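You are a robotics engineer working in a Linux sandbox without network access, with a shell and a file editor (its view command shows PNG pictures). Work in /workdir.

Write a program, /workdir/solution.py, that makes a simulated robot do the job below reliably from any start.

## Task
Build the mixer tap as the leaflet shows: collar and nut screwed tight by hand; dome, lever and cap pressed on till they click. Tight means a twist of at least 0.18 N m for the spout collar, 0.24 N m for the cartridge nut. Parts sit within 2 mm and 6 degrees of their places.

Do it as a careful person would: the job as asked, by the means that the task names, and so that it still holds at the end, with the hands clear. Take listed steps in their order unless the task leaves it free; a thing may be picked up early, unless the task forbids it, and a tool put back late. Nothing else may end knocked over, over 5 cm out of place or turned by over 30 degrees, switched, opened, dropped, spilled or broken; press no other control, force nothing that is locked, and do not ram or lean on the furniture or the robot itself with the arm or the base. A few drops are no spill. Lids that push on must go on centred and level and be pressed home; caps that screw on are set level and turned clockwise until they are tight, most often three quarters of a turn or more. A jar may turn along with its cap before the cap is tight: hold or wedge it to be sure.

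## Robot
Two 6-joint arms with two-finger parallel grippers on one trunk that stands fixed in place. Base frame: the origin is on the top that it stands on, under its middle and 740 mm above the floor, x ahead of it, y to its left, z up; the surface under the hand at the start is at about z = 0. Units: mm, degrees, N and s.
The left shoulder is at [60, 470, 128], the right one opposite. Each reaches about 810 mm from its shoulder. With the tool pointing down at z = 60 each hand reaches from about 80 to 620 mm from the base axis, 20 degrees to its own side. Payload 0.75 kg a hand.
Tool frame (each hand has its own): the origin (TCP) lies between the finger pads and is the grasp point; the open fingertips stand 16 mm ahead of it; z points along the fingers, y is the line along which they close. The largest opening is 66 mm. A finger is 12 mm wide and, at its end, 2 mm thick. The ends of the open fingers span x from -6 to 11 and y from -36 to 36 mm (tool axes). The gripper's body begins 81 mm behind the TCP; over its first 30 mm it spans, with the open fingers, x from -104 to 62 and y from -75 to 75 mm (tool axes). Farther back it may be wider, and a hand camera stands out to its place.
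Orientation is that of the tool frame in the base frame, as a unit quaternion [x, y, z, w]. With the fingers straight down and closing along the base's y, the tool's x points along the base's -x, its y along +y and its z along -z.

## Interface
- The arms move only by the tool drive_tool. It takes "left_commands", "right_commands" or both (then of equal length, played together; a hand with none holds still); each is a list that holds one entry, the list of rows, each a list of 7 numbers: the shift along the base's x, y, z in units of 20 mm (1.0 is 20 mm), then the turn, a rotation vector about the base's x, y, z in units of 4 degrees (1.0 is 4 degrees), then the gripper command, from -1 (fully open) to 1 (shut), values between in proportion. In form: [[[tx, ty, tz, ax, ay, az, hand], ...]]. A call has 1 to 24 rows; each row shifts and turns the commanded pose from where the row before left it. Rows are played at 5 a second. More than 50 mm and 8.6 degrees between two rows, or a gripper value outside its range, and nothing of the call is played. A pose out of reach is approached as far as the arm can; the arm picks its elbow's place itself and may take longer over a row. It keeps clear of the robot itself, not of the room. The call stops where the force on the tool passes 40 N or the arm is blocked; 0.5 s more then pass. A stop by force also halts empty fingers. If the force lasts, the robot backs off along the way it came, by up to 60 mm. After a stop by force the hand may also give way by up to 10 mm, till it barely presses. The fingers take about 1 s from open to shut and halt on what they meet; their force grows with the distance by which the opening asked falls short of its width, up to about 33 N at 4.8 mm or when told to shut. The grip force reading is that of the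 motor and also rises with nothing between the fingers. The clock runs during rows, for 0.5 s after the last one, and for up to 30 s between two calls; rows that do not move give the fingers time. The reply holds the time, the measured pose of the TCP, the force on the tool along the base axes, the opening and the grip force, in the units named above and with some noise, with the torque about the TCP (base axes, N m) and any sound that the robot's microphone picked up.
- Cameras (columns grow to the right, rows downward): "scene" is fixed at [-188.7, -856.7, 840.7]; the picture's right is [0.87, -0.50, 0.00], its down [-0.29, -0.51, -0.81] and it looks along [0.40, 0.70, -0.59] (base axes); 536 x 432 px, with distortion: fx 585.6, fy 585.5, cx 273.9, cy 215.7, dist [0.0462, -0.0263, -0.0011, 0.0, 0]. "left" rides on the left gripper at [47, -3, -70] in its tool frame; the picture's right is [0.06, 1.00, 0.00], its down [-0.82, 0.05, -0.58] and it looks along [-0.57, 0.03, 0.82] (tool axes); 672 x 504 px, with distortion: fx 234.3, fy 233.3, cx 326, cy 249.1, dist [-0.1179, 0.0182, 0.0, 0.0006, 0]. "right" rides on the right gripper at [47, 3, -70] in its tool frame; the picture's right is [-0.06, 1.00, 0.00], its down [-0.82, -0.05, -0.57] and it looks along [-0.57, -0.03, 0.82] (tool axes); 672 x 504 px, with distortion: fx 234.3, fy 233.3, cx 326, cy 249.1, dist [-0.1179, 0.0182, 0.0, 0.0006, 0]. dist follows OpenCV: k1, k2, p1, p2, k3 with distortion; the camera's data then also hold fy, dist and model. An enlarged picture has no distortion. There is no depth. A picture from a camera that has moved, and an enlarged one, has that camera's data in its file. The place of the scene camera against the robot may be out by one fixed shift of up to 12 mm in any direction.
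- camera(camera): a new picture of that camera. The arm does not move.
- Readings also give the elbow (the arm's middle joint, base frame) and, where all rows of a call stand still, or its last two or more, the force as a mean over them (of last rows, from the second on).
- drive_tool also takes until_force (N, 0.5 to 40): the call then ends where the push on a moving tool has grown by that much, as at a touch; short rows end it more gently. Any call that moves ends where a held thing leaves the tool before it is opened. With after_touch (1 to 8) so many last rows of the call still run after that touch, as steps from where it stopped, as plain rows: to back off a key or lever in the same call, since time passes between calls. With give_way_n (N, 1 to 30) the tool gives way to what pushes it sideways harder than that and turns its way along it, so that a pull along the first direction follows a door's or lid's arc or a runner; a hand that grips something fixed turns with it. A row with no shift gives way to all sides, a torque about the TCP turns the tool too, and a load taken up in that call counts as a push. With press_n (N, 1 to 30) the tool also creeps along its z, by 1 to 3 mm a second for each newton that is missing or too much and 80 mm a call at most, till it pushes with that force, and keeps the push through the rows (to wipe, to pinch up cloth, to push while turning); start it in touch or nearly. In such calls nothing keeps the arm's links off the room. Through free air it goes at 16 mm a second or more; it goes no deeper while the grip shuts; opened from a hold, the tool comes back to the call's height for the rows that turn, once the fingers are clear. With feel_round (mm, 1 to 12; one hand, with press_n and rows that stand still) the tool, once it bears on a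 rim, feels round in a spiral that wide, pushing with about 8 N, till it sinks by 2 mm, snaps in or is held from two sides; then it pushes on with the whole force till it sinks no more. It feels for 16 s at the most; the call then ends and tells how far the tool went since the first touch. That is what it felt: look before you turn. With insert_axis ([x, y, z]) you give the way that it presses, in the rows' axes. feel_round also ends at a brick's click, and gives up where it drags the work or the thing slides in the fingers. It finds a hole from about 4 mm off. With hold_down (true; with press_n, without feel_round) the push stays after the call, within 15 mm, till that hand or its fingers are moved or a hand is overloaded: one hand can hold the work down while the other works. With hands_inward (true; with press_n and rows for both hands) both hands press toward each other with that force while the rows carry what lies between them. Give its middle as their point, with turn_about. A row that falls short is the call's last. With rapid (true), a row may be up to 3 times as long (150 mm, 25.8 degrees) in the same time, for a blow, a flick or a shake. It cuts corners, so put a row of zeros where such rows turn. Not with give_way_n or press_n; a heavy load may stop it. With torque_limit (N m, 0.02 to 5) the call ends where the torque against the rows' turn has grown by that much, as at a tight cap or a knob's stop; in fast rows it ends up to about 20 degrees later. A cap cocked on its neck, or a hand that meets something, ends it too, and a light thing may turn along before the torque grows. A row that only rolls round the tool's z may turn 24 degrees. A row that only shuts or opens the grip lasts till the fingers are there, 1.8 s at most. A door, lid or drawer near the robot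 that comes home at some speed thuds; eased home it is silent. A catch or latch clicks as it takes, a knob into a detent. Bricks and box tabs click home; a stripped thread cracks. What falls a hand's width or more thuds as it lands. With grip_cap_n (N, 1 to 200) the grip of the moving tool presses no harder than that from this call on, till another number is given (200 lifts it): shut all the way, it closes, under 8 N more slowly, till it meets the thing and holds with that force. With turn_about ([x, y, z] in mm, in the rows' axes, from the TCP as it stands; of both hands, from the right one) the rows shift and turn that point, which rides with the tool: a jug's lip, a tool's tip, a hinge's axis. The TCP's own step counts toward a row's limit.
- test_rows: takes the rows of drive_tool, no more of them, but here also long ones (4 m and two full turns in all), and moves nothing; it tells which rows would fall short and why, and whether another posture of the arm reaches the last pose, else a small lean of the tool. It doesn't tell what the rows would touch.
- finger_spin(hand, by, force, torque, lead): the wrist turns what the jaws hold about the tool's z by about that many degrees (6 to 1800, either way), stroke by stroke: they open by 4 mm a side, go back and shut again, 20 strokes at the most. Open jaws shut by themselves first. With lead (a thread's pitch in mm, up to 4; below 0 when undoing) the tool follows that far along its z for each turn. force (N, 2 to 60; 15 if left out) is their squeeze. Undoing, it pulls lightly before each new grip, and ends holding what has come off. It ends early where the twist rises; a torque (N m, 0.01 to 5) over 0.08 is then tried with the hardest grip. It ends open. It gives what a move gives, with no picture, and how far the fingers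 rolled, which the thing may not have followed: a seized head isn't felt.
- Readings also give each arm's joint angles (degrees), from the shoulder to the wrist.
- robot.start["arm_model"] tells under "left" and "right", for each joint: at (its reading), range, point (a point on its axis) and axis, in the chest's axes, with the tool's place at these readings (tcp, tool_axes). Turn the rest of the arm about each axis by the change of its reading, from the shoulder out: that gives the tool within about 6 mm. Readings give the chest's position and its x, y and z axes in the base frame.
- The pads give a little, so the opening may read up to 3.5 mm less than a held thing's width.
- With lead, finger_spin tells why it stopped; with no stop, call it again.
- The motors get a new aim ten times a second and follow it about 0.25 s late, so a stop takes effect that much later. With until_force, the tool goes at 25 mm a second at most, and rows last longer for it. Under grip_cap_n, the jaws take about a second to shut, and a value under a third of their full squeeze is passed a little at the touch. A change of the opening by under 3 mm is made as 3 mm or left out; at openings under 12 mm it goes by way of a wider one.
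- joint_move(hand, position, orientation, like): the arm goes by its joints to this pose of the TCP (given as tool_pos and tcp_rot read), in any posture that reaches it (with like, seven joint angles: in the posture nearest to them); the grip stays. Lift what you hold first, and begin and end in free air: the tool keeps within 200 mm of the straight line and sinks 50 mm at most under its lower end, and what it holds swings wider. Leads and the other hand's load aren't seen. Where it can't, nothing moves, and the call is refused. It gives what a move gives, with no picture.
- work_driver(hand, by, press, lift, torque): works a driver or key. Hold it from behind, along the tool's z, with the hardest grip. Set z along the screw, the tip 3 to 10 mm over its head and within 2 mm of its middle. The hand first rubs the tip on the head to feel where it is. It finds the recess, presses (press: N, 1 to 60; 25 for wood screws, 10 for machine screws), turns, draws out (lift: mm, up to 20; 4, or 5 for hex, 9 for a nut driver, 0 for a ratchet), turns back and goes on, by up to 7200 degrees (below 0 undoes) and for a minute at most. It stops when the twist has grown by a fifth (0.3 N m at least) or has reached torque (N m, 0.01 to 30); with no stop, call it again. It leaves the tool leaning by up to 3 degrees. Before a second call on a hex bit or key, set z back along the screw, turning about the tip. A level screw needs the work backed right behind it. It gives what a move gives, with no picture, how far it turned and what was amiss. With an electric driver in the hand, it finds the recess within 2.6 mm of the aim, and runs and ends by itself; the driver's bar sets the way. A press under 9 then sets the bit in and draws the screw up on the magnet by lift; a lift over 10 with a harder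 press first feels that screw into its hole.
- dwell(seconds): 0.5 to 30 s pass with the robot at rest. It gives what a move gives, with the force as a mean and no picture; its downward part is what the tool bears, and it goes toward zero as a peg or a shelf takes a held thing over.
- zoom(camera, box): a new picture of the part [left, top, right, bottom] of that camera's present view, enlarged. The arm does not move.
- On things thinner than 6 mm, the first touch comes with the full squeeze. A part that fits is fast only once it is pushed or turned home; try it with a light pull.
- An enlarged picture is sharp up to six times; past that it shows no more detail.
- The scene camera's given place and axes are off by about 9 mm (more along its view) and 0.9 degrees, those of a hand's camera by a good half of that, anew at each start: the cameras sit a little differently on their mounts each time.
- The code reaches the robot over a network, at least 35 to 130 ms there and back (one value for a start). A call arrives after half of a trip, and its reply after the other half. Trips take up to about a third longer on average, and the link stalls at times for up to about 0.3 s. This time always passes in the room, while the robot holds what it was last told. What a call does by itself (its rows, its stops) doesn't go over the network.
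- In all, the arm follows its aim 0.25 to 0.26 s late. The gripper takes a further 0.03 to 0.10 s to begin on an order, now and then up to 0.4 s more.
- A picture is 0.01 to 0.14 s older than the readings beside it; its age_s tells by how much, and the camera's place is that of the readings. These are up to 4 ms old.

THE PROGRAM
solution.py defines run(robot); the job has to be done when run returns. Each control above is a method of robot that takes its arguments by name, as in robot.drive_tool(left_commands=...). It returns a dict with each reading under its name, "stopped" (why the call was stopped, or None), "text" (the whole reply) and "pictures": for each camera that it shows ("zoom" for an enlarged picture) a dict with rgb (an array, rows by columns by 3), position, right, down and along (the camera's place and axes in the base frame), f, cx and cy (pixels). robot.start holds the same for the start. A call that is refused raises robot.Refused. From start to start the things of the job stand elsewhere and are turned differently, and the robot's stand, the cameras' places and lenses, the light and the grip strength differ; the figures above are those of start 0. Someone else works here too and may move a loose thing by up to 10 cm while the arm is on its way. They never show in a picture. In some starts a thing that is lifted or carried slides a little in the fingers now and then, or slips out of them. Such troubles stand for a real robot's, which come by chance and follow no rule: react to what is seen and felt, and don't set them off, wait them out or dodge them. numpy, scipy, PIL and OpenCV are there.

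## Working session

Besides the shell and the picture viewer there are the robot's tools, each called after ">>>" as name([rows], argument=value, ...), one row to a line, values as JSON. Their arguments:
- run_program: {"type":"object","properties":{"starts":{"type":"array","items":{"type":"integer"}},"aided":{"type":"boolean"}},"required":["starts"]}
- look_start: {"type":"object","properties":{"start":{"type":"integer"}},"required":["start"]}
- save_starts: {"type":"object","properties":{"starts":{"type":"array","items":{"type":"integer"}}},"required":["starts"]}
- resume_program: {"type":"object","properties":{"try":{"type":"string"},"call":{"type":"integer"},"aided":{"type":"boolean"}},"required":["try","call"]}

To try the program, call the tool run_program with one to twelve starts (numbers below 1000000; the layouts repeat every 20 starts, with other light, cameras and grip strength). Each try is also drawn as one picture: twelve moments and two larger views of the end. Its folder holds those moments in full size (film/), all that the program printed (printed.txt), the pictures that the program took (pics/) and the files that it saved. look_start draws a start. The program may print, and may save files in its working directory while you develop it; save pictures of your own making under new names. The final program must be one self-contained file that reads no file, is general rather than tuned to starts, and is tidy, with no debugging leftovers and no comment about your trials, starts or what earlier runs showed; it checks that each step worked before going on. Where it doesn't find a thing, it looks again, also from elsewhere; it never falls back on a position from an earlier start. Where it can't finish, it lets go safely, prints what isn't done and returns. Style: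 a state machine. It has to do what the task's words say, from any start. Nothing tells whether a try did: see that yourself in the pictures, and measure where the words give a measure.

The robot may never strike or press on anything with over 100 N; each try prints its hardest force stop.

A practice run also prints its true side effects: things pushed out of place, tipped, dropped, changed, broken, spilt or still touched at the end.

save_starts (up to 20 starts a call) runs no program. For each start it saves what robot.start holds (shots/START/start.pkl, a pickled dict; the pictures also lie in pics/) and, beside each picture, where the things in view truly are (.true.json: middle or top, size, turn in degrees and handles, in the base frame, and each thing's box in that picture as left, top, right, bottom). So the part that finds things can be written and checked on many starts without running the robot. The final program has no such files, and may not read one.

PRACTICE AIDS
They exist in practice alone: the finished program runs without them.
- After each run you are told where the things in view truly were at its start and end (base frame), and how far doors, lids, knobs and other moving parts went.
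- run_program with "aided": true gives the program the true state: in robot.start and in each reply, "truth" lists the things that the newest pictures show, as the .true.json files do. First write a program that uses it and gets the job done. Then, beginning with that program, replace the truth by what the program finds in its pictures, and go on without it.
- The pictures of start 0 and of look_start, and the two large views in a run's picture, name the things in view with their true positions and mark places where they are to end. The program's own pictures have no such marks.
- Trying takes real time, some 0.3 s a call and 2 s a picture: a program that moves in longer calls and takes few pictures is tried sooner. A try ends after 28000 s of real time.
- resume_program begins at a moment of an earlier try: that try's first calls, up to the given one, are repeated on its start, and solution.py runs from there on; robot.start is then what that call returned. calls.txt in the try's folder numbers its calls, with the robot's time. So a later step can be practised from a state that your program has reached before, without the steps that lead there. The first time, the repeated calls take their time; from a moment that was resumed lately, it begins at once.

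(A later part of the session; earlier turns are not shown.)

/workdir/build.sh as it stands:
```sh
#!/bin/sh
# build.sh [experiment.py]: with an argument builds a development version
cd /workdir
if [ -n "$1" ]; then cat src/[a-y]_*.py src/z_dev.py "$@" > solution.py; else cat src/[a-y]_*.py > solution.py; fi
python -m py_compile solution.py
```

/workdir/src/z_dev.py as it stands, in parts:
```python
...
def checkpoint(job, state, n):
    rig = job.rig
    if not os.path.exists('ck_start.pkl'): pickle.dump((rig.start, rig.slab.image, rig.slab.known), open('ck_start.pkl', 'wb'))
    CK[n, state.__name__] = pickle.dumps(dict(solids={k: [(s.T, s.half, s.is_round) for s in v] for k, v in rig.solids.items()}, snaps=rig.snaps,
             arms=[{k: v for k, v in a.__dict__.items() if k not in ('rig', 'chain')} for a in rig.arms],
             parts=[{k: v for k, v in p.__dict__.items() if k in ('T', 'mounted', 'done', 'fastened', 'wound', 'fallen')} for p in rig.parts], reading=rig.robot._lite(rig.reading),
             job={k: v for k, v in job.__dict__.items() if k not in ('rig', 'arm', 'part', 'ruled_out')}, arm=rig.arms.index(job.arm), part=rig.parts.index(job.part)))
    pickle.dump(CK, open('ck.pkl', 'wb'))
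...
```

```bash
cd /workdir && cat src/m_job.py
```

```text
# ---------------------------------------------------------------- the state machine

MOST_STEPS = 80     # for one part


class Job:
    """Each state does one step, checks it, and gives the next state; a setback leads to recover."""

    def __init__(self, robot):
        self.rig = Rig(robot)
        self.part, self.arm = self.rig.parts[0], self.rig.arms[0]
        self.steps = 0
        self.setbacks = 0
        self.searches = 0
        self.entries = 0
        self.snaps = 0
        self.ruled_out = []
        self.straight = False

    def run(self, state):
        while state is not None:
            say_state(self, state)
            try:
                state = state()
            except Setback as setback:
                print(f"{self.part.name}, {state.__name__}: {setback}")
                say('SETBACK', self.part.name, state.__name__, setback)
                self.setbacks += 1
                state = self.recover
            self.steps += 1
            if self.steps > MOST_STEPS and state is not None:
                state = self.give_up if self.steps < MOST_STEPS + 4 else None
        missing = [part.name for part in self.rig.parts if not part.done] + ["the spout's direction"] * (not self.straight)
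        print("Not done: " + ", ".join(missing) if missing else "The tap is built.")

    def nearest_arm(self, place):
        return min(self.rig.arms, key=lambda arm: size(arm.shoulder - place))

    def check_hold(self):
        """Makes sure that the part is still in the hand, and sees where; gives its pose."""
        arm, part = self.arm, self.part
        if not holds(arm, part):
            raise Setback("it has slipped out of the fingers")
        fit = find_near(arm, part, arm.tool @ arm.held, self.rig.tap_solids())
        if fit.score < GOOD_FIT - 0.1:
            raise Setback("it can't be made out between the fingers")
        arm.hold(part, fit.T)
        say_part(self, fit.T)
        return fit.T

    # finding

    def survey(self):
        survey(self.rig)
        return self.scan

    def scan(self):
        """Looks over the whole table, each time from other viewpoints."""
        views = overview(self.rig, (0, 20, -20)[self.searches % 3])
        self.part.fallen |= self.searches > 1
        find_parts(self.rig, views, self.ruled_out)
        self.searches += 1
        self.ruled_out = []
        return self.choose

    def choose(self):
        part = next((part for part in self.rig.parts if not part.done), None)
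        if part is None:
            return self.review
        if part is not self.part:
            self.part, self.steps, self.setbacks, self.searches, self.entries = part, 0, 0, 1, 0
        if part.T is None:
            raise Setback("it was not found")
        return self.examine

    def examine(self):
        """Looks closely at the part where it is believed to lie."""
        rig, part = self.rig, self.part
        target = carry(part.T, part.shape.core)
        arm = self.arm = self.nearest_arm(target)
        park(arm.other)
        arm.jaws = OPEN
        arm.travel(viewpoint(arm, target, 170, yaw=(0, 30, -30)[self.setbacks % 3]), rest=4)
        views = close_views(arm, part, part.T, 14)
        fit = fit_either_way(part, views, part.T, rig.tap_solids())
        say('   examined', round(fit.score, 2), fit.count, gap(fit.T, part.T))
        collar = next(other for other in rig.parts if other.shape is COLLAR)
        if part.shape is RING and collar.T is not None:
            step = pose((RING.high - COLLAR.high) * Z)
            alike = refit(collar, views, fit.T @ step, rig.tap_solids())
            say('   as collar', round(alike.score, 2))
            if alike.score > max(fit.score, GOOD_FIT):
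                rig.note(part, collar.T @ inverse(step))
                rig.note(collar, alike.T)
                raise Setback("this one is the collar")
        if fit.score < GOOD_FIT:
            self.ruled_out = part.solids()[:1]
            rig.note(part, None)
            raise Setback("it is not where it was seen")
        rig.note(part, keyed(fit.T, views[0]) if part.shape is CARTRIDGE else fit.T)
        say_part(self, part.T)
        return self.grasp

    # fetching

    def grasp(self):
        """Takes the part, if possible so that it can go straight on the tap."""
        rig, part = self.rig, self.part
        for part.grip, part.width, part.opening in part.holds:
            plan = plan_grasp(rig, part, part.T) or plan_shift(rig, part)
            if plan is not None:
                break
        else:
            raise Setback("no hand can take it as it lies")
        arm, tool = plan
        self.arm, above = arm, approach_height(part, part.T, tool)
        say('   plan', arm.hand, 'yaw', round(hand_yaw(tool)), 'lean', round(between(tool[:3, 2], -Z)), 'pad', carry(inverse(part.T) @ tool, PAD))
        park(arm.other)
        arm.jaws = part.opening
        arm.travel(arm.posture(raised(tool, above)), rest=3)
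        fit = find_near(arm, part, part.T, rig.tap_solids())
        if fit.score < GOOD_FIT - 0.05 or between(fit.T[:3, 2], part.T[:3, 2]) > 10:
            raise Setback("it no longer lies as it did")
        tool = shifted(tool, carry(fit.T, part.grip * Z) - carry(part.T, part.grip * Z))
        rig.note(part, fit.T)
        arm.come_down(tool, PAD, 1.2, drop=above - 5, tries=2)
        say('   at part', gap(tool, arm.tool), arm.reads('contact_force'))
        arm.set_jaws(0)
        if not holds(arm, part):
            raise Setback("the fingers did not close on it")
        arm.hold(part, part.T)
        rig.solids[part.name] = []
        if is_over_tap(part.T):
            self.lift_off()
        else:
            if tilt(part.T) < 7 and (part.has_bar or part.T[2, 3] > BOARD_TOP + 6):
                holder = drum(part.shape.radius, 0, part.T[2, 3] + part.shape.high)
                rig.solids[part.name + "'s holder"] = [holder.placed(pose(part.T[:3, 3] * [1, 1, 0]))]
            arm.glide(raised(arm.tool, part.lift), 5, rest=3)
        self.check_hold()
        return self.bring

    def bring(self):
        """Brings the part over the tap."""
        arm, part = self.arm, self.part
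        cost, turn = setting_turn(arm, part, arm.held)
        say('   setting', round(cost, 1), round(turn))
        if cost == np.inf or self.entries > 3:
            return self.lay_down
        arm.travel(arm.posture(part.at(part.clear + 14, turn) @ inverse(arm.held)), step=22, rest=3)
        follow_tap(self.rig, arm.picture())
        T = self.check_hold()
        return self.insert if tilt(T) < 6 else self.bring

    def lay_down(self):
        """Lays the part on a free place of the board, turned so that it can be taken better."""
        rig, arm, part = self.rig, self.arm, self.part
        tools = [tool for _, tool in laying_ways(arm, part, arm.held, resting_places(rig, part), 12)]
        as_new = next(one for one in leaflet_parts() if one.name == part.name)
        tools = [tool for tool in tools if arm.route(arm.posture(raised(tool, 22)), 6) is not None]
        if not tools:
            raise Setback("there is no place to lay it down")
        place = next((tool for tool in tools if plan_grasp(rig, as_new, tool @ arm.held) is not None), tools[0]) @ arm.held
        say('   place', place[:3, 3], place[:3, 2], place[:3, 0])
        arm.travel(arm.posture(raised(place, 22) @ inverse(arm.held)), step=22, rest=2)
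        self.check_hold()
        arm.glide(raised(place, 5) @ inverse(arm.held), 3)
        arm.sink(carry(arm.held, part.grip * Z), carry(place, part.grip * Z) - 0.5 * Z)
        rig.note(part, arm.tool @ arm.held)
        part.fallen, self.entries = True, 0
        arm.let_go(part.opening)
        withdraw(arm)
        return self.examine

    # mounting

    def insert(self):
        """Lowers the part onto the tap. It is aimed a little short, since the hand gives outward when it bears."""
        rig, arm, part = self.rig, self.arm, self.part
        turn, point = setting_turn(arm, part, arm.held)[1], arm.held[:3, 3]
        aim = -(0.6, 1.1, 0.1)[self.entries % 3] * along(bearing(arm, np.zeros(3)))
        self.entries, self.snaps = self.entries + 1, rig.snaps
        if not arm.come_down(shifted(part.at(part.entry + 2.5, turn), aim) @ inverse(arm.held), point, 0.7):
            raise Setback("the hand does not settle over the tap")
        say('   hover', (arm.tool @ arm.held)[:3, 3], arm.reads('contact_force'))
        depth, entered = max(part.entry - 6, part.rest - 1.5), max(part.entry - 3.5, part.rest + 1.5)
        arm.sink(point, aim + depth * Z, part.push, entered - depth)
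        T = self.check_hold()
        if T[2, 3] > entered or tilt(T) > 8:
            raise Setback("it has caught at the rim")
        depth = part.seat if part.shape is CARTRIDGE and abs(wrap(turn - part.turn)) < 1 else part.rest
        arm.sink(carry(arm.held, part.grip * Z), (depth + part.grip - 1.5) * Z, max(5, part.push), 4)
        T = arm.tool @ arm.held
        say('   down', T[:3, 3], round(tilt(T), 1), arm.reads('contact_force'))
        if T[2, 3] > part.rest + 2.5 or not holds(arm, part):
            raise Setback("it does not go down")
        part.mounted, part.wound = True, 0.0
        rig.note(part, part.at(part.rest, heading(T[:3, 0])))
        part.grip, part.width, part.opening = part.holds[0]
        arm.let_go(part.opening)
        return self.fasten if part.twist or part.tip_gap else self.inspect

    def fasten(self):
        return self.screw if self.part.twist else self.press if self.part.tip_gap else self.key

    def winder(self):
        """The nearer hand, opened round the part."""
        arm = self.nearest_arm(np.zeros(3))
        if arm is not self.arm:
            withdraw(self.arm)
        self.arm = arm
        winder = Winder(arm, self.part)
        winder.reach()
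        return winder

    def screw(self):
        self.winder().screw()
        self.part.fastened = True
        self.arm.set_jaws(self.part.opening)
        return self.inspect

    def key(self):
        self.winder().key()
        self.arm.set_jaws(self.part.opening)
        return self.inspect

    def press(self):
        if self.rig.snaps == self.snaps:
            withdraw(self.arm)
            if self.arm is not self.nearest_arm(np.zeros(3)):
                park(self.arm)
                self.arm = self.arm.other
            press_home(self.arm, self.part)
        self.part.fastened = self.rig.snaps > self.snaps
        return self.inspect

    def inspect(self):
        """Backs away and sees how the part sits: in its place, still to be fastened, askew, or not on the tap."""
        rig, arm, part = self.rig, self.arm, self.part
        withdraw(arm)
        if arm.jaws < OPEN:
            arm.set_jaws(OPEN)
        follow_tap(rig, arm.picture())
        fit = find_on_tap(arm, part, [part.seat] if part.fastened else [part.seat, min(part.rest, part.seat + 4)])
        if fit.score < GOOD_FIT + 0.05:
            arm.travel(viewpoint(arm, part.rest * Z, 190, 40, (0, 30, -30)[self.setbacks % 3]), rest=4)
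            follow_tap(rig, arm.picture())
            fit = find_on_tap(arm, part, np.arange(part.seat, part.clear + 5, 4))
        say_part(self, fit.T)
        height, play = fit.T[2, 3], 3.5 if part.shape in (RING, SPOUT) else 1.8
        part.mounted = fit.score > GOOD_FIT and height < part.rest + 3.5 and tilt(fit.T) < 7
        part.done = part.mounted and height < part.seat + play and (part.fastened or not (part.twist or part.tip_gap))
        if part.done:
            rig.note(part, part.at(part.seat))
            return self.choose
        if part.mounted and (part.twist or part.tip_gap or part.shape is CARTRIDGE):
            rig.note(part, part.at(height, heading(fit.T[:3, 0])))
            return self.fasten
        part.mounted = part.fastened = False
        rig.note(part, fit.T if fit.score > GOOD_FIT else None)
        raise Setback("it does not sit on the tap as it should")

    def review(self):
        """Sees whether the spout still points to the front, and swings it there if not."""
        rig = self.rig
        spout = next(part for part in rig.parts if part.shape is SPOUT)
        arm = self.arm = self.nearest_arm(np.zeros(3))
        park(arm.other)
        arm.travel(viewpoint(arm, carry(spout.T, BAR_GRIP / 2), 230, 30, (0, 30, -30)[self.setbacks % 3]), rest=4)
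        view = arm.picture()
        follow_tap(rig, view)
        screens = [solid for solid in rig.tap_solids() if solid not in rig.solids[spout.name]]
        fits = (Fit(SPOUT, [view], spout.at(spout.seat, turn), (0.7, 0.7, 0.7, 1, 1, 2), screens)
                for turn in (0, 5, -5, 10, -10, 15, -15, 20, -20))
        fit = max(fits, key=lambda one: one.score)
        say('   review', round(fit.score, 2), fit.count, gap(fit.T, spout.at(spout.seat, 0)), truth(rig, 'tap spout'), truth(rig, 'tap body'))
        if fit.score < GOOD_FIT - 0.1:
            raise Setback("the spout can't be made out")
        rig.note(spout, spout.at(spout.seat, heading(fit.T[:3, 0])))
        self.straight = abs(heading(fit.T[:3, 0])) < 3
        if self.straight:
            return self.finish
        straighten(arm, spout)
        return self.review

    # ending, and going on after a setback

    def lift_off(self):
        """Raises the part in the hand clear of the tap, if it is over it."""
        T = self.arm.tool @ self.arm.held
        rise = self.part.clear + 14 - T[2, 3]
        if is_over_tap(T) and rise > 6:
            self.arm.glide(shifted(self.arm.tool, rise * Z - T[:3, 3] * [1, 1, 0]), 4)

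    def recover(self):
        """Gets the hand free, and goes back to the step that has to be done again."""
        rig, arm, part = self.rig, self.arm, self.part
        if "board" not in rig.solids:
            return self.survey
        if arm.held is not None and holds(arm, part):
            self.lift_off()
            self.check_hold()
            return self.bring
        if arm.held is not None:
            T = arm.tool @ arm.held
            part.fallen, part.mounted = True, is_over_tap(T)
            rig.note(part, T if clearance(carry(T, part.shape.skin), rig.obstacles([part.name])) < 25 else None)
        arm.let_go(max(arm.jaws, part.opening))
        withdraw(arm)
        if part.done:
            return self.choose
        if part.mounted:
            return self.inspect
        return self.scan if part.T is None else self.examine

    def give_up(self):
        """Puts down what is in the hand, on a free place or else where it is, and takes the hands away."""
        arm = self.arm
        if arm.held is not None and holds(arm, self.part):
            try:
                self.lift_off()
                self.lay_down()
            except Setback:
                arm.sink(PAD, carry(arm.tool, PAD) * [1, 1, 0])
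        arm.let_go(OPEN)
        withdraw(arm)
        return self.finish() if "board" in self.rig.solids else None

    def finish(self):
        for arm in sorted(self.rig.arms, key=is_parked):
            park(arm)
        return None


def run(robot):
    job = Job(robot)
    job.run(job.survey)
```

```bash
cd /workdir && sed -i "s/if k not in ('rig', 'arm', 'part', 'ruled_out')}/if k not in ('rig', 'arm', 'part', 'ruled_out') and not callable(v)}/" src/z_dev.py && grep -n "callable" src/z_dev.py && cat dry.py | head -80 && cat runs/033_start200/printed.txt | head -20
```

```text
51:             job={k: v for k, v in job.__dict__.items() if k not in ('rig', 'arm', 'part', 'ruled_out') and not callable(v)}, arm=rig.arms.index(job.arm), part=rig.parts.index(job.part)))
"""dev: kinematic dry run of the whole job on a layout; perception is faked from runs 027/028"""
import os
os.chdir('/tmp'); exec(open('/workdir/data.py').read()); exec(open('/workdir/src/z_dev.py').read()); os.chdir('/workdir')
class Dry:
    class Refused(Exception): pass
    def __init__(s,start): s.start=start; s.log=[('',{},{})]; s.time=0; s.n0=0
    def drive_tool(s,**kw):
        rig=s.job.rig; s.r=dict(rig.reading); s.r['stopped']=None; s.r['text']=''
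        for arm in rig.arms:
            rows=kw.get(arm.hand+'_commands')
            if rows:
                s.time+=len(rows[0])/5+.5; q=arm.q; c=arm.chain.joints(arm.aim,q); c=wrap(c+[0,0,0,180,-2*c[4],180] if c[4]<0 else c)
                for _ in range(4): q=q+c-arm.command(q)
                T=arm.chain.tool(q); h=arm.hand; j=np.zeros(7); j[JOINTS]=q
                s.r[h+'_joint angles']=list(j); s.r[h+'_tool_pos']=list(T[:3,3]); s.r[h+'_opening']=arm.jaws or s.job.part.width-1
                if arm.jaws==s.job.part.tip_gap: s.r['text']='snap'
        s.r['time_s']=round(s.time); s.log.append(('',{},{})); return s.r
class F:
    def __init__(s,shape,views,guess,*a,**k): s.T=guess; s.score=.6; s.count=100
def pic(arm,*a): return None
Fit=F; Arm.picture=pic; Arm.close_up=pic; checkpoint=lambda *a:None; follow_tap=lambda *a:pose(); truth=lambda *a:0; keyed=lambda T,v,l=0:T; fit_anew=lambda part,views,T,s=():F(0,0,T); say_part=lambda *a:None
def _t(s,stroke): s.turn_to(-stroke,12); out.append(f'half{s.half} w{s.part.wound:.0f}'); return True
Winder.tighten=_t
_fot=find_on_tap
def find_on_tap(arm,part,h):
    f=_fot(arm,part,h)
    if part.shape is CARTRIDGE and not getattr(part,'k',0): f.T=part.T if abs(wrap(heading(part.T[:3,0])+90))>2 else f.T; part.k=1
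    return f
_k=Winder.key
def _key(s):
    try: _k(s)
    except Setback as e: out.append(str(e)[:8]+str(round(heading(s.part.T[:3,0]))))
Winder.key=_key
_rv=Job.review
def review(s):
    r=_rv(s); sp=s.rig.parts[1]; sp.T=sp.at(96,-7); straighten(s.arm,sp); out.append('straightened'); return r
Job.review=review
_ov=overview
def overview(rig,sw):
    v=_ov(rig,sw); out.append(f'views{len(v)}'); return v
def say(*a):
    t=' '.join(map(str,a))
    if VERB: print(t)
    if a[0]=='   plan': out.append(f'{job.part.name[:4]} {a[1][0]}{a[3]}/{a[5]}'+(f'^{a[7][2]-job.part.grip:.0f}' if a[7][2]-job.part.grip>.1 else ''))
    if a[0]=='   setting': out.append(f'c{a[1]}')
    if a[0]=='   place': out.append(f'LAY{a[1][:2].round()}')
VERB=sys.argv[1]=='-v'
for s in map(int,sys.argv[1+VERB:]):
    L=layout(s); prep(L); d=pickle.load(open(L['dir']+'/ck_seen.pkl','rb')); robot=Dry(d['start']); job=robot.job=Job(robot); rig=job.rig; rig.reading=d['reading']; out=[]; t0=time.time()
    rig.solids={k:[Solid(*x) for x in v] for k,v in d['solids'].items()}
    for a,x in zip(rig.arms,d['arms']): a.__dict__.update(x); a.sure_of_aim=True
    def find_parts(rig,*a):
        rig.solids['leaflet']=[find_leaflet(L['over'])]; c=pickle.load(open(f'/tmp/cand{s}.pkl','rb')); P=pickle.load(open(f'/tmp/pin{s}.pkl','rb'))
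        rig.solids['nest']=[box([-56,-186,0],[-4,-134,24])]
        for p in rig.parts:
            T=P.get(p.name,c[p.name][1]); t=thing(L,p.name)[0]
            if p.shape is RING or p.shape is CAP: T=pose([*T[:2,3],24.5])
            if p.name=='spout': T=pose([120,T[1,3],12.6],rot(-1.7*Y))
            if p.name=='lever' or p.name=='cartridge' and tilt(T)<20: T=T@pose(R=rot(wrap(t['yaw']+90*(p.name=='lever')-heading(T[:3,0]))*Z))
            rig.note(p,T)
    if os.environ.get("DBG"): exec(open(os.environ["DBG"]).read()); continue
    job.run(job.scan); print(s,f'{robot.time:.0f}s cpu{time.time()-t0:.0f}',' '.join(out),flush=True)
^
             job={k: v for k, v in job.__dict__.items() if k not in ('rig', 'arm', 'part', 'ruled_out')}, arm=rig.arms.index(job.arm), part=rig.parts.index(job.part)))
             ^^^^^^^^^^^^^^^^^^^^^^^^^^^^^^^^^^^^^^^^^^^^^^^^^^^^^^^^^^^^^^^^^^^^^^^^^^^^^^^^^^^^^^^^^^^^^^^^^^^^^^^^^^^^^^^^^^^^^^^^^^^^^^^^^^^^^^^^^^^^^^^^^^^^^^^^^^
AttributeError: Can't get local object 'main.<locals>.choose'
```

```bash
cd /workdir && cat src/j_handle.py src/h_parts.py
```

```text
# ---------------------------------------------------------------- choosing grasps and viewpoints

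SETTING_LEANS = range(15, 56, 5)
ANY_LEANS = range(-130, 131, 10)
PAD_GRIP = 0.09     # N m about the jaws' line that the pads bear before a part pivots


def is_over_tap(T):
    return size(T[:2, 3]) < 15


def hand_yaw(T):
    return wrap(heading(T[:3, 1]) - 90)


def grasp_pose(T, height, yaw, lean):
    """The tool's pose that holds a part's round wall at a height, with the fingers leaning from its axis."""
    R = upright_to(T[:3, 2]) @ hand_axes(yaw, lean)
    return pose(carry(T, height * Z) - R @ PAD, R)


def approach_height(part, T, tool):
    """How far above a grasp the fingers are clear of the part's body."""
    return carry(T, part.shape.hull)[:, 2].max() - carry(tool, PAD)[2] + 18


def strain(arm, T):
    """How awkward a pose of the tool is; infinite if the arm can't take it."""
    q = arm.posture(T)
    if q is None:
        return np.inf
    stretch = arm.chain.stretch(arm.chain.tool(q))
    return size([q[3] / 60, max(0, 50 - q[4]) / 20, max(0, q[4] - 95) / 20, q[5] / 90, max(0, stretch - 540) / 30]) ** 2


def crowding(T, opening, solids, least):
    """The cost of the hand's being near things; infinite if it is nearer than least."""
    room = clearance(carry(T, hand_points(opening)), solids)
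    return (max(0, least + 5 - room) / 4) ** 2 if room > least else np.inf


def grasps(rig, part, T, leans):
    """The ways to take a part that lies at T, as cost, arm and tool's pose, the cheapest first."""
    around = rig.obstacles([part.name, "board", "table"])
    ground, own = rig.solids["board"] + rig.solids["table"], part.solids(T)
    rises = [rise for rise in (0, 1.7, 3.4, 5.1, 6.8) if part.grip + rise * T[2, 2] < part.shape.high + 3]
    found = []
    for lean in leans:
        for yaw in heading(T[:3, 2]) + np.arange(0, 360, 5 if part.overhang else 15):
            tool = grasp_pose(T, part.grip, yaw, lean)
            pivoting = (part.overhang * np.cross(T[:3, 0], Z) @ tool[:3, 1] / PAD_GRIP) ** 2
            if pivoting > 1 or tool[2, 2] > -0.5:
                continue
            points = carry(tool, hand_points(part.opening))
            rise = next((rise for rise in rises if clearance(points + rise * Z, ground) > 1.5), None)
            if rise is None:
                continue
            tool = raised(tool, rise)
            above = approach_height(part, T, tool)
            cost = (between(tool[:3, 2], -Z) / 35) ** 2 + (between(tool[:3, 1], Z) - 90) ** 2 / 400 + rise / 4 + 4 * pivoting
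            cost += max(crowding(raised(tool, share * above), part.opening, around + own, 1) for share in (0, 0.5, 1))
            if cost < np.inf and not is_over_tap(T):
                cost += min(6, max(crowding(raised(tool, up), 0, rig.tap_solids(), 8) for up in (70, 130)))
            for arm in rig.arms if cost < np.inf else ():
                if strain(arm, raised(tool, max(above, part.lift) + 15)) < np.inf:
                    found.append((cost + strain(arm, tool), arm, tool))
    return sorted((one for one in found if one[0] < np.inf), key=lambda one: one[0])


def setting_turn(arm, part, held):
    """The cost and the best angle for setting on the tap a part that is held so in the tool."""
    rig = arm.rig
    solids = (rig.solids["slab"] + rig.solids["leaflet"] + [drum(min(18, part.width / 2 - 6), SLAB_TOP, COLUMN_TOP)]
              + [solid for other in rig.parts if other.mounted for solid in other.solids()[1:]])
    inward = bearing(arm, np.zeros(3)) - hand_yaw(inverse(held))
    turns = [] if part.has_bar else list(inward + np.arange(-45, 46, 15))
    options = []
    for turn in turns + [part.turn] * (part.turn is not None):
        tools = [part.at(height, turn) @ inverse(held) for height in (part.clear + 22, part.seat)]
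        cost = sum(strain(arm, tool) + crowding(tool, part.width, solids, 0.5) for tool in tools) / 2
        amiss = 0 if part.turn is None else abs(wrap(turn - part.turn))
        options.append((cost + (amiss > 1) + amiss / 120, turn))
    return min(options)


def plan_grasp(rig, part, T):
    """The arm and the tool's pose to take a part with, so that it can go straight on the tap; else None."""
    least, best = np.inf, None
    for cost, arm, tool in grasps(rig, part, T, SETTING_LEANS):
        held = inverse(tool) @ T
        if cost < least - 0.5:
            bar_hidden = part.shape is LEVER and held[0, 0] > -0.3
            cost += setting_turn(arm, part, held)[0] + 5 * bar_hidden
        if cost < least - 0.5:
            cost += sum(min(2, setting_turn(arm, part, turned(held, sag * Y, PAD))[0] / 8) for sag in (-6, -3, 6))
        if cost < least - 0.5:
            least, best = cost, (arm, tool)
    return best


def unhandiness(rig, part, T, solids):
    """The cost of the plainest grasp that takes a part from T straight to the tap."""
    costs, lying = [20.0], tilt(T) > 45
    for arm in rig.arms:
        if lying and part.has_bar and T[2, 1] * arm.shoulder[1] < 0:
            continue
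        yaw = heading(T[:3, 2]) if lying else bearing(arm, T[:3, 3] * (not part.has_bar)) + heading(T[:3, 0]) * part.has_bar
        tool = grasp_pose(T, part.grip, yaw, 48 if lying else 28)
        cost = strain(arm, tool)
        costs.append(cost if cost == np.inf else cost + crowding(tool, part.opening, solids, 5))
    return min(costs)


def resting_places(rig, part):
    """Free places on the board for a part, upright or on its side, with their costs and the handiest first."""
    solids, places = rig.obstacles([part.name, "board", "table"]), []
    for up in [Y] + [-Y] * part.has_bar + [Z] * (part.shape is not SPOUT):
        for spot in level_grid(-120, 120, -360, 360, BOARD_TOP, 40).reshape(-1, 3):
            for yaw in range(0, 360, 30) if clearance(spot + 10 * Z, solids) > 25 else ():
                place = pose(spot, rot(yaw * Z) @ upright_to(up).T)
                place = raised(place, BOARD_TOP - carry(place, part.shape.skin)[:, 2].min())
                points = carry(place, part.shape.skin)
                room = min(clearance(points, solids), 15 + (BOARD_HALF - np.abs(points[:, :2])).min())
                if room > 20:
                    places.append((unhandiness(rig, part, place, solids) + 100 / room, place))
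    return sorted(places, key=lambda one: one[0])


def laying_ways(arm, part, held, places, most):
    """The cheapest ways to set down at one of these places a part that is held so, as cost and tool's pose."""
    solids, ways = arm.rig.obstacles([part.name]), []
    if not part.has_bar:
        held = held @ pose(R=rot((heading(-held[2]) - 90) * Z))
    for cost, place in places:
        tool = place @ inverse(held)
        if len(ways) == most and cost > ways[-1][0]:
            break
        cost += strain(arm, tool) if tool[2, 2] < -0.5 else np.inf
        if cost < np.inf:
            cost += crowding(tool, part.opening, solids, 1) + crowding(raised(tool, 30), part.opening, solids, 14)
        if cost < np.inf and all(strain(arm, turned(raised(tool, 40), way * Z, place[:3, 3])) < np.inf for way in (-8, 8)):
            ways = sorted(ways + [(cost, tool)], key=lambda one: one[0])[:most]
    return ways


def plan_shift(rig, part):
    """The arm and the tool's pose to take a part with, so that it can be laid down more handily; else None."""
    places, least, best = resting_places(rig, part), np.inf, None
    for cost, arm, tool in grasps(rig, part, part.T, ANY_LEANS)[:30]:
        worthwhile = [one for one in places if one[0] < least - cost - 0.5]
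        for further, _ in laying_ways(arm, part, inverse(tool) @ part.T, worthwhile, 1):
            if cost + further < least:
                least, best = cost + further, (arm, tool)
    return best


def viewpoint(arm, target, distance, lean=20, yaw=0):
    """A posture from which this hand's camera has the target in clear view; None if there is none."""
    solids, options = arm.rig.obstacles() + arm.other.solids(), []
    for leaning in (10, 20, 30, 40, 50):
        for aside in (0, -30, 30, -60, 60):
            for farther in (0, 50, 100):
                T = arm.facing(target, distance + farther, bearing(arm, target) + aside, leaning)
                q = arm.posture(T)
                if q is not None and clearance(arm.outline(q), solids) > 20:
                    hidden = not unhidden((T @ arm.mount)[:3, 3], target, [s for s in solids if s.distance(target) > 8])
                    options.append((strain(arm, T) / 3 + abs(leaning - lean) / 15 + abs(aside - yaw) / 30
                                    + farther / 40 + 5 * hidden, q))
                    break
    return next((q for _, q in sorted(options, key=lambda option: option[0])[:6] if arm.route(q) is not None), None)


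# ---------------------------------------------------------------- looking closely at a part

GOOD_FIT = 0.42


def close_views(arm, part, T, margin):
    """An enlarged picture of a part's body, and a whole one if it has a bar."""
    corners = margin * np.vstack([np.eye(3), -np.eye(3)])
    frame = (carry(T, part.shape.turned.skin)[::3, None] + corners).reshape(-1, 3)
    return [arm.close_up(frame)] + ([arm.picture()] if part.has_bar else [])


def refit(part, views, T, screens=()):
    """The fit of a part that should be very near T."""
    shape = part.shape if part.has_bar else part.shape.turned
    return Fit(shape, views, T, (1.5, 1.5, 1.5, 3, 3, 2 if part.has_bar else 0.01), screens)


def fit_anew(part, views, T, screens=()):
    """The fit of a part that is only roughly at T."""
    fit = pinpoint(part.shape, views[:1], T, screens)
    if part.has_bar:
        return Fit(part.shape, views, swung(part.shape, fit.T, views[1:])[1], (0.7, 0.7, 0.7, 1.5, 1.5, 3), screens)
    return fit


def fit_either_way(part, views, T, screens):
    """The fit of a part that is roughly at T, or the other way up if it may have fallen."""
    fit = fit_anew(part, views, T, screens)
    if part.fallen and part.shape not in (RING, COLLAR):
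        other = fit_anew(part, views, part.shape.flipped(fit.T), screens)
        say('   either way', round(fit.score, 2), round(tilt(fit.T)), round(other.score, 2), round(tilt(other.T)))
        return max(fit, other, key=lambda one: one.score)
    return fit


def find_on_tap(arm, part, heights):
    """The best fit of a part on the tap's axis, tried at these heights, from new pictures."""
    rig = arm.rig
    screens = [solid for solid in rig.tap_solids() if solid not in rig.solids[part.name]]
    views = close_views(arm, part, part.at(np.mean(heights)), 10 + np.ptp(heights) / 2)
    turn = heading(part.T[:3, 0]) if part.shape is CARTRIDGE else None
    fit = max((refit(part, views, part.at(height, turn), screens) for height in heights), key=lambda one: one.score)
    if part.shape is CARTRIDGE:
        fit.T = keyed(fit.T, views[0], 0.22)
    say('   on tap', part.name, round(fit.score, 2), fit.count, gap(fit.T, part.at(part.seat)))
    return fit


def find_near(arm, part, T, screens):
    """The fit of a part that should be at T, from new pictures; it is sought more widely if it isn't."""
    views = close_views(arm, part, T, 12)
    fit = refit(part, views, T, screens)
    say('   refit', part.name, round(fit.score, 2), fit.count, gap(fit.T, T))
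    for other in (refit(part, views, fit.T @ pose(R=rot(turn * Z)), screens) for turn in (-8, 8) if part.has_bar):
        fit = other if other.score > fit.score + 0.04 else fit
    if fit.score < GOOD_FIT + 0.05:
        fit = max(fit, fit_anew(part, views, T, screens), key=lambda one: one.score)
        say('   anew', round(fit.score, 2), fit.count, gap(fit.T, T))
    if part.shape is CARTRIDGE:
        fit.T = keyed(fit.T, views[0])
    return fit


# ---------------------------------------------------------------- the parts

def tube(inner, outer, bottom, top, chamfer):
    return [(inner + chamfer, bottom), (outer, bottom), (outer, top - chamfer), (outer - chamfer, top),
            (inner + chamfer, top), (inner, top - chamfer), (inner, bottom + chamfer)]


COLUMN = Shape([(0, 116), (0, 50), (29, 50), (29, 54), (26, 54), (26, 90), (22, 90), (22, 161.8), (20.8, 163),
                (19.2, 163), (18, 161.8), (18, 116)])
RING = Shape(tube(22.4, 26, 0, 5, 0.8))
SPOUT = Shape(tube(22.4, 26, 0, 48, 1.0),
              [rod(10.6, [-26, 0, 21.1], [-154, 0, 67]), drum(13.5, 46, 79.5).placed(pose(-159.7 * X)),
               drum(10.5, 79.5, 83.5).placed(pose(-159.7 * X))])
COLLAR = Shape(tube(22.4, 26.1, 0, 14, 0.9))
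CARTRIDGE = Shape([(0, 4.7), (17.5, 4.7), (17.5, 39), (12, 39), (12, 63.4), (0, 63.4)],
                  [box([-4.3, -4.3, 63.4], [4.3, 4.3, 87])])
NUT = Shape([(12.4, 0), (17.4, 0), (17.4, 11.3), (20.6, 11.3), (20.6, 21.2), (19.8, 22), (13.4, 22), (12.4, 21)])
DOME = Shape([(23.3, 0), (26, 0), (26, 12), (25.7, 14.1), (24.9, 16), (23.7, 17.7), (22, 18.9), (20.1, 19.7), (18, 20),
              (13.6, 20), (13.6, 17.4), (23.3, 17.4)])
LEVER = Shape([(0, 0), (19, 0), (19, 24.5), (17, 26.5), (4.85, 26.5), (4.85, 20), (0, 20)],
              [Solid(pose([-58.4, 0, 29], rot(12 * Y)), [44, 7.9, 3], False)])
CAP = Shape([(0, -4.6), (3.8, -4.6), (4.5, -3.9), (4.5, 0), (9.5, 0), (9.5, 7.9), (8, 9.4), (0, 9.4)])
NEST = Shape([(18.5, 4), (19, 4), (19, 12), (18.5, 12)], skip=[(19, 4), (19, 12)])


class Part:
    """A part, with what the leaflet says of it and where it is believed to be.

    heights are those of its own origin on the tap's axis: clear of the tap, where it meets the
    close fit, where the hand leaves it, and when it is home. Each of its holds, the best first, is
    the height on it where the pads go (grip), its width there and the opening to pass round it.
    turn is the angle to set it at (None if that is free), lift the way up off its holder, stand the
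    height of that holder, overhang the moment of its weight about its y (N m), and push the force
    (N) that it bears on the way in without tipping in the fingers.
    """

    def __init__(self, name, shape, heights, holds, turn=None, lift=20.0, stand=0.0, tint="grey",
                 overhang=0.0, push=3.0, twist=None, tip_gap=None):
        self.name, self.shape, self.holds = name, shape, holds
        self.grip, self.width, self.opening = holds[0]
        self.clear, self.entry, self.rest, self.seat = heights
        self.turn, self.lift, self.stand, self.tint, self.overhang = turn, lift, stand, tint, overhang
        self.push, self.twist, self.tip_gap = push, twist, tip_gap
        self.T, self.wound = None, 0.0
        self.fallen = self.mounted = self.fastened = self.done = False

    @property
    def has_bar(self):
        return self.shape in (SPOUT, LEVER)

    def solids(self, T=None):
        return [solid.placed(self.T if T is None else T) for solid in self.shape.solids]

    def at(self, height, turn=None):
        """Its pose on the tap's axis."""
        return pose(height * Z, rot(((self.turn or 0.0) if turn is None else turn) * Z))


def leaflet_parts():
    """The parts in the leaflet's order; twist is the torque asked of a thread, tip_gap the opening to press with.

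    The spout is set a little anticlockwise, since the collar takes it along at the end of its thread.
    """
    ring_holds = [(2.5, 52, 66), (2.5, 52, 59)]
    return [Part("lower slide ring", RING, (163, 163, 98, 91), ring_holds, stand=12),
            Part("spout", SPOUT, (163, 163, 96, 96), [(42.5, 52, 61)], turn=6, lift=62, overhang=0.25),
            Part("upper slide ring", RING, (163, 163, 151, 144), ring_holds, stand=12),
            Part("collar", COLLAR, (163, 163, 153, 149), [(9.5, 52, 66), (9.5, 52, 59)], twist=0.18),
            Part("cartridge", CARTRIDGE, (163, 159, 118, 114), [(60, 24, 40), (22, 35, 49), (58, 24, 32)],
                 turn=-90, stand=5, tint="blue"),
            Part("nut", NUT, (200.5, 177, 157, 153.3), [(19, 41, 57), (19, 41, 48)], tint="brass", twist=0.24),
            Part("dome", DOME, (200.5, 175, 164.5, 162.5), [(9.5, 52, 66), (9.5, 52, 59)], tip_gap=29),
            Part("lever", LEVER, (200.5, 200.5, 185, 183.2), [(14, 38, 54), (14, 38, 45)],
                 turn=0, lift=35, push=8, tip_gap=12),
            Part("cap", CAP, (214.5, 214.5, 211.7, 210), [(6.5, 19, 35), (6.5, 19, 26)], stand=7.5, push=6, tip_gap=4)]
```

```bash
cd /workdir && ./build.sh exp/drops.py
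```

```text
(no output)
```

>>> run_program(starts=[200,201], aided=true)

```text
start 200: the program ran to its end; ended at 946 s after 315 calls; force stops 0; side effects: mixer lever is still touched; picture: runs/034_start200/film.png
truly, at the start (base frame, mm): slide ring middle [470.0, 255.0, 27.0], turned 180.0 degrees; tap spout middle [416.0, 155.0, 52.0], turned -90.0 degrees; slide ring middle [380.0, 255.0, 27.0], turned 180.0 degrees; tap cartridge middle [479.0, -133.0, 54.0], turned 5.0 degrees; spout collar middle [261.0, 224.0, 19.0], turned 115.0 degrees; cartridge nut middle [420.0, -175.0, 23.0], turned -90.0 degrees; dome cover middle [488.0, -208.0, 22.0], turned -101.0 degrees; tap lever middle [447.0, -275.0, 32.0], turned -90.0 degrees; lever cap middle [330.0, -265.0, 26.0], turned -90.0 degrees; tap body middle [370.0, -15.0, 87.0], turned -90.0 degrees; tap parts board middle [370.0, -15.0, 31.0], turned -90.0 degrees; mixer tap leaflet middle [672.0, -90.0, 133.0], turned -93.0 degrees
truly, at the end (base frame, mm): slide ring middle [470.0, 255.0, 27.0], turned 180.0 degrees; tap spout middle [416.0, 155.0, 52.0], turned -90.0 degrees; slide ring middle [380.0, 255.0, 27.0], turned 180.0 degrees; tap cartridge middle [479.0, -133.0, 54.0], turned 5.0 degrees; spout collar middle [261.0, 224.0, 19.0], turned 115.0 degrees; cartridge nut middle [424.0, -175.0, 23.0], turned -80.0 degrees; dome cover middle [251.0, 106.0, 22.0], turned -57.0 degrees; tap lever middle [325.0, -15.0, 231.0], turned -91.0 degrees; lever cap middle [363.0, -15.0, 127.0], turned -103.0 degrees; tap body middle [370.0, -15.0, 87.0], turned -90.0 degrees; tap parts board middle [370.0, -15.0, 31.0], turned -90.0 degrees; mixer tap leaflet middle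 [672.0, -90.0, 133.0], turned -93.0 degrees
cap FAILED 22
dome ok 19
lever ok 12

start 201: the program ran to its end; ended at 956 s after 323 calls; force stops 0; side effects: mixer button is still touched; picture: runs/034_start201/film.png
truly, at the start (base frame, mm): slide ring middle [470.0, 255.0, 27.0], turned 180.0 degrees; tap spout middle [416.0, 155.0, 52.0], turned -90.0 degrees; slide ring middle [380.0, 255.0, 27.0], turned 180.0 degrees; tap cartridge middle [495.0, -1.0, 54.0], turned -107.0 degrees; spout collar middle [275.0, 241.0, 19.0], turned 136.0 degrees; cartridge nut middle [513.0, -136.0, 23.0], turned -76.0 degrees; dome cover middle [520.0, -211.0, 22.0], turned 83.0 degrees; tap lever middle [447.0, -275.0, 32.0], turned -90.0 degrees; lever cap middle [330.0, -265.0, 26.0], turned -90.0 degrees; tap body middle [370.0, -15.0, 87.0], turned -90.0 degrees; tap parts board middle [370.0, -15.0, 31.0], turned -90.0 degrees; mixer tap leaflet middle [684.0, 42.0, 133.0], turned -86.0 degrees
truly, at the end (base frame, mm): slide ring middle [469.0, 256.0, 27.0], turned -180.0 degrees; tap spout middle [396.0, 209.0, 32.0], turned -169.0 degrees; slide ring middle [380.0, 255.0, 27.0], turned -180.0 degrees; tap cartridge middle [494.0, -1.0, 54.0], turned -107.0 degrees; spout collar middle [272.0, 250.0, 19.0], turned 144.0 degrees; cartridge nut middle [513.0, -136.0, 23.0], turned -76.0 degrees; dome cover middle [520.0, -211.0, 22.0], turned 83.0 degrees; tap lever middle [266.0, 102.0, 23.0], turned -30.0 degrees; lever cap middle [370.0, -15.0, 231.0], turned -124.0 degrees; tap body middle [370.0, -15.0, 87.0], turned -90.0 degrees; tap parts board middle [370.0, -15.0, 31.0], turned -90.0 degrees; mixer tap leaflet middle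 [684.0, 42.0, 133.0], turned -86.0 degrees
spout FAILED 22
lever ok 12
cap ok 12
```

```bash
cd /workdir && grep -v "^   #" runs/034_start200/log.txt | cut -c1-200 | head -90
```

```text
    runners cartridge [(0.54, [108.0, -108.0, 11.0]), (0.13, [88.0, -97.0, 11.0]), (0.12, [96.0, -72.0, 7.0])]
    runners nut [(0.6, [50.0, -160.0, 12.0]), (0.34, [39.0, -163.0, 19.0]), (0.15, [213.0, -402.0, 0.0])]
    runners cap [(0.92, [-42.0, -250.0, 25.0]), (0.43, [93.0, -261.0, 25.0]), (0.4, [54.0, -259.0, 25.0])]
    runners spout [(0.74, [122.0, 171.0, 12.0]), (0.15, [-114.0, 239.0, 12.0]), (0.11, [99.0, 269.0, 23.0])]
    runners lower slide ring [(0.99, [99.0, 270.0, 24.0]), (0.9, [9.0, 269.0, 24.0]), (0.9, [100.0, 269.0, 24.0])]
    runners upper slide ring [(0.9, [9.0, 269.0, 24.0]), (0.84, [-108.0, 239.0, 22.0]), (0.84, [10.0, 270.0, 24.0])]
    runners dome [(0.85, [117.0, -193.0, 12.0]), (0.46, [129.0, -261.0, 12.0]), (0.43, [196.0, -256.0, 0.0])]
    runners collar [(0.88, [-110.0, 239.0, 12.0]), (0.35, [-30.0, -156.0, 12.0]), (0.32, [125.0, -266.0, 18.0])]
    runners lever [(0.81, [120.0, -261.0, 12.0]), (0.32, [194.0, -264.0, 4.0]), (0.18, [-226.0, 447.0, 4.0])]
    runners nest [(0.55, [-30.0, -159.0, 10.0]), (0.19, [136.0, -382.0, 8.0]), (0.19, [255.0, -342.0, -4.0])]
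STATE choose cap left call 53 t 137.1 real 287
STATE examine cap left call 53 t 137.1 real 287
   examined 0.65 72 [ 2.18  0.17 -0.7  -0.11  0.18 -0.  ]
   part [ -39.82 -250.33   23.9 ] tilt 0.2 yaw -0.0 truth d [-0.4  0.3 -0.3] tilt 0 yaw 0.0 open 65.9
STATE grasp cap right call 56 t 174.1 real 346
   plan right yaw -14 lean 25 pad [-0.  -0.   6.5]
   refit cap 0.64 74 [-0.13 -0.05  0.1   0.17 -0.07 -0.  ]
        miss [-0.81  0.41 -4.73] side 0.83
        miss [ 0.59 -0.37 -2.29] side -0.64
        miss [ 0.23 -0.91 -0.22] side -0.87
   at part [ 0.17 -0.85 -0.23 -0.25 -0.29 -0.29] [0.  0.1 1.4]
   refit cap 0.68 39 [-0.31 -0.26  0.27 -0.4  -0.41  0.  ]
   part [ -39.86 -250.5    43.77] tilt 0.6 yaw 0.2 truth d [-0.3  0.5 -0.2] tilt 0 yaw 0.0 open 17.6
STATE bring cap right call 66 t 197.2 real 400
   setting 0.3 69
SETBACK cap bring dropped in row 14
STATE recover cap right call 68 t 204.8 real 418
STATE scan cap right call 70 t 208.3 real 425
    runners cartridge [(0.51, [108.0, -110.0, 11.0]), (0.12, [138.0, -73.0, 19.0]), (0.11, [111.0, -147.0, 25.0])]
    runners nut [(0.43, [50.0, -160.0, 12.0]), (0.17, [227.0, -413.0, 4.0]), (0.16, [224.0, -414.0, 0.0])]
    runners cap [(0.38, [96.0, -261.0, 25.0]), (0.38, [203.0, -269.0, 12.0]), (0.37, [204.0, -275.0, 6.0])]
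    runners spout [(0.6, [122.0, 171.0, 12.0]), (0.15, [-4.0, 267.0, 12.0]), (0.14, [-112.0, 236.0, 12.0])]
    runners lower slide ring [(0.95, [99.0, 270.0, 24.0]), (0.94, [99.0, 269.0, 24.0]), (0.91, [10.0, 270.0, 24.0])]
    runners upper slide ring [(0.91, [10.0, 270.0, 24.0]), (0.88, [-110.0, 239.0, 24.0]), (0.85, [10.0, 269.0, 24.0])]
    runners dome [(0.87, [118.0, -193.0, 12.0]), (0.42, [-109.0, 238.0, 23.0]), (0.41, [198.0, -256.0, 0.0])]
    runners collar [(0.89, [-110.0, 239.0, 12.0]), (0.36, [-28.0, -156.0, 12.0]), (0.29, [210.0, -256.0, 0.0])]
    runners lever [(0.87, [120.0, -261.0, 12.0]), (0.25, [195.0, -259.0, 0.0]), (0.02, [217.0, 45.0, 4.0])]
STATE choose cap right call 92 t 252.7 real 589
SETBACK cap choose it was not found
STATE recover cap right call 92 t 252.7 real 589
STATE scan cap right call 94 t 285.8 real 644
    runners cartridge [(0.56, [108.0, -108.0, 11.0]), (0.14, [44.0, -165.0, 36.0]), (0.13, [99.0, -79.0, 13.0])]
    runners nut [(0.52, [50.0, -160.0, 12.0]), (0.3, [39.0, -163.0, 19.0]), (0.17, [225.0, -393.0, 0.0])]
    runners cap [(0.67, [36.0, -127.0, 17.0]), (0.47, [276.0, -322.0, 5.0]), (0.44, [33.0, -136.0, 25.0])]
    runners spout [(0.65, [122.0, 171.0, 12.0]), (0.18, [-111.0, 240.0, 12.0]), (0.12, [88.0, 276.0, 12.0])]
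    runners lower slide ring [(0.95, [99.0, 270.0, 24.0]), (0.94, [100.0, 269.0, 22.0]), (0.89, [-108.0, 240.0, 24.0])]
    runners upper slide ring [(0.89, [-108.0, 240.0, 24.0]), (0.84, [10.0, 270.0, 24.0]), (0.78, [10.0, 269.0, 22.0])]
    runners dome [(0.84, [118.0, -193.0, 12.0]), (0.53, [12.0, 268.0, 18.0]), (0.47, [18.0, 270.0, 12.0])]
    runners collar [(0.83, [10.0, 270.0, 12.0]), (0.77, [10.0, 269.0, 12.0]), (0.3, [-30.0, -166.0, 12.0])]
    runners lever [(0.7, [120.0, -261.0, 12.0]), (0.2, [196.0, -264.0, 0.0]), (0.07, [195.0, -274.0, 4.0])]
STATE choose cap right call 115 t 331.0 real 814
STATE examine cap right call 115 t 331.0 real 814
   either way 0.5 20 0.45 157
   examined 0.5 73 [-0.71  2.04 -0.57 11.68 18.58  4.1 ]
   part [  35.74 -125.2    16.73] tilt 19.8 yaw 3.2 truth d [-0.3 -1.1  1. ] tilt 41 yaw 153.0 open 65.9
STATE grasp cap right call 118 t 367.6 real 882
   plan right yaw -51 lean 8 pad [ 0.  -0.   6.5]
   refit cap 0.46 75 [ 0.16  0.3  -1.25  0.11 -0.01 -0.02]
   anew 0.46 75 [ 0.16  0.3  -1.25  0.11 -0.01 -0.02]
        miss [-1.1   1.12 -6.87] side 1.6
        miss [-1.22 -0.14 -2.55] side 0.74
        miss [ 0.28 -0.48 -0.53] side -0.54
   at part [ 0.28 -0.45 -0.52 -0.14  0.01 -0.13] [-0.5  0.7  1.3]
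   refit cap 0.44 41 [ 0.36  0.15  0.41 -1.46 -0.77 -0.03]
   anew 0.45 38 [ -1.45  -1.27   0.08 -11.03  11.56   5.93]
   part [  34.14 -126.63   32.96] tilt 21.7 yaw 6.6 truth d [ 0.8 -1.2  2.9] tilt 40 yaw 153.0 open 18.6
STATE bring cap right call 128 t 387.6 real 931
   setting 0.1 93
   tap moved [-0.06  0.16] 0.06 tilt [0.07 0.04] dz 0.14
   refit cap 0.4 41 [-0.3   0.69  1.32 -0.23 -0.6  -0.  ]
   anew 0.5 48 [  0.03   0.73   1.5    0.81 -19.16  -0.04]
   part [  0.83   1.75 231.76] tilt 19.5 yaw 92.7 truth d [ 1.  -0.9  1. ] tilt 56 yaw -130.0 open 18.6
STATE bring cap right call 132 t 399.8 real 970
   setting 0.5 69
   tap moved [-0.13 -0.26] 0.02 tilt [0.   0.04] dz 0.24
   refit cap 0.46 50 [-0.02  0.25 -0.26 -0.51 -1.31 -0.  ]
   anew 0.5 50 [  1.39   1.26  -1.1   11.99 -19.02  -0.45]
   part [  1.48   0.67 228.27] tilt 22.5 yaw 71.1 truth d [ 0.2 -2.4  2.5] tilt 40 yaw -150.0 open 18.6
STATE bring cap right call 135 t 404.9 real 988
   setting inf 78
STATE lay_down cap right call 135 t 404.9 real 988
SETBACK cap lay_down there is no place to lay it down
STATE recover cap right call 135 t 404.9 real 1007
   refit cap 0.49 51 [ 0.96  0.11 -0.04  0.16 -1.14 -0.19]
   part [  2.43   0.78 228.22] tilt 23.5 yaw 71.3 truth d [ 0.3 -1.5  1.5] tilt 40 yaw -150.0 open 18.6
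STATE bring cap right call 136 t 404.9 real 1062
   setting inf 78
STATE lay_down cap right call 136 t 404.9 real 1062
SETBACK cap lay_down there is no place to lay it down
STATE recover cap right call 136 t 404.9 real 1080
```

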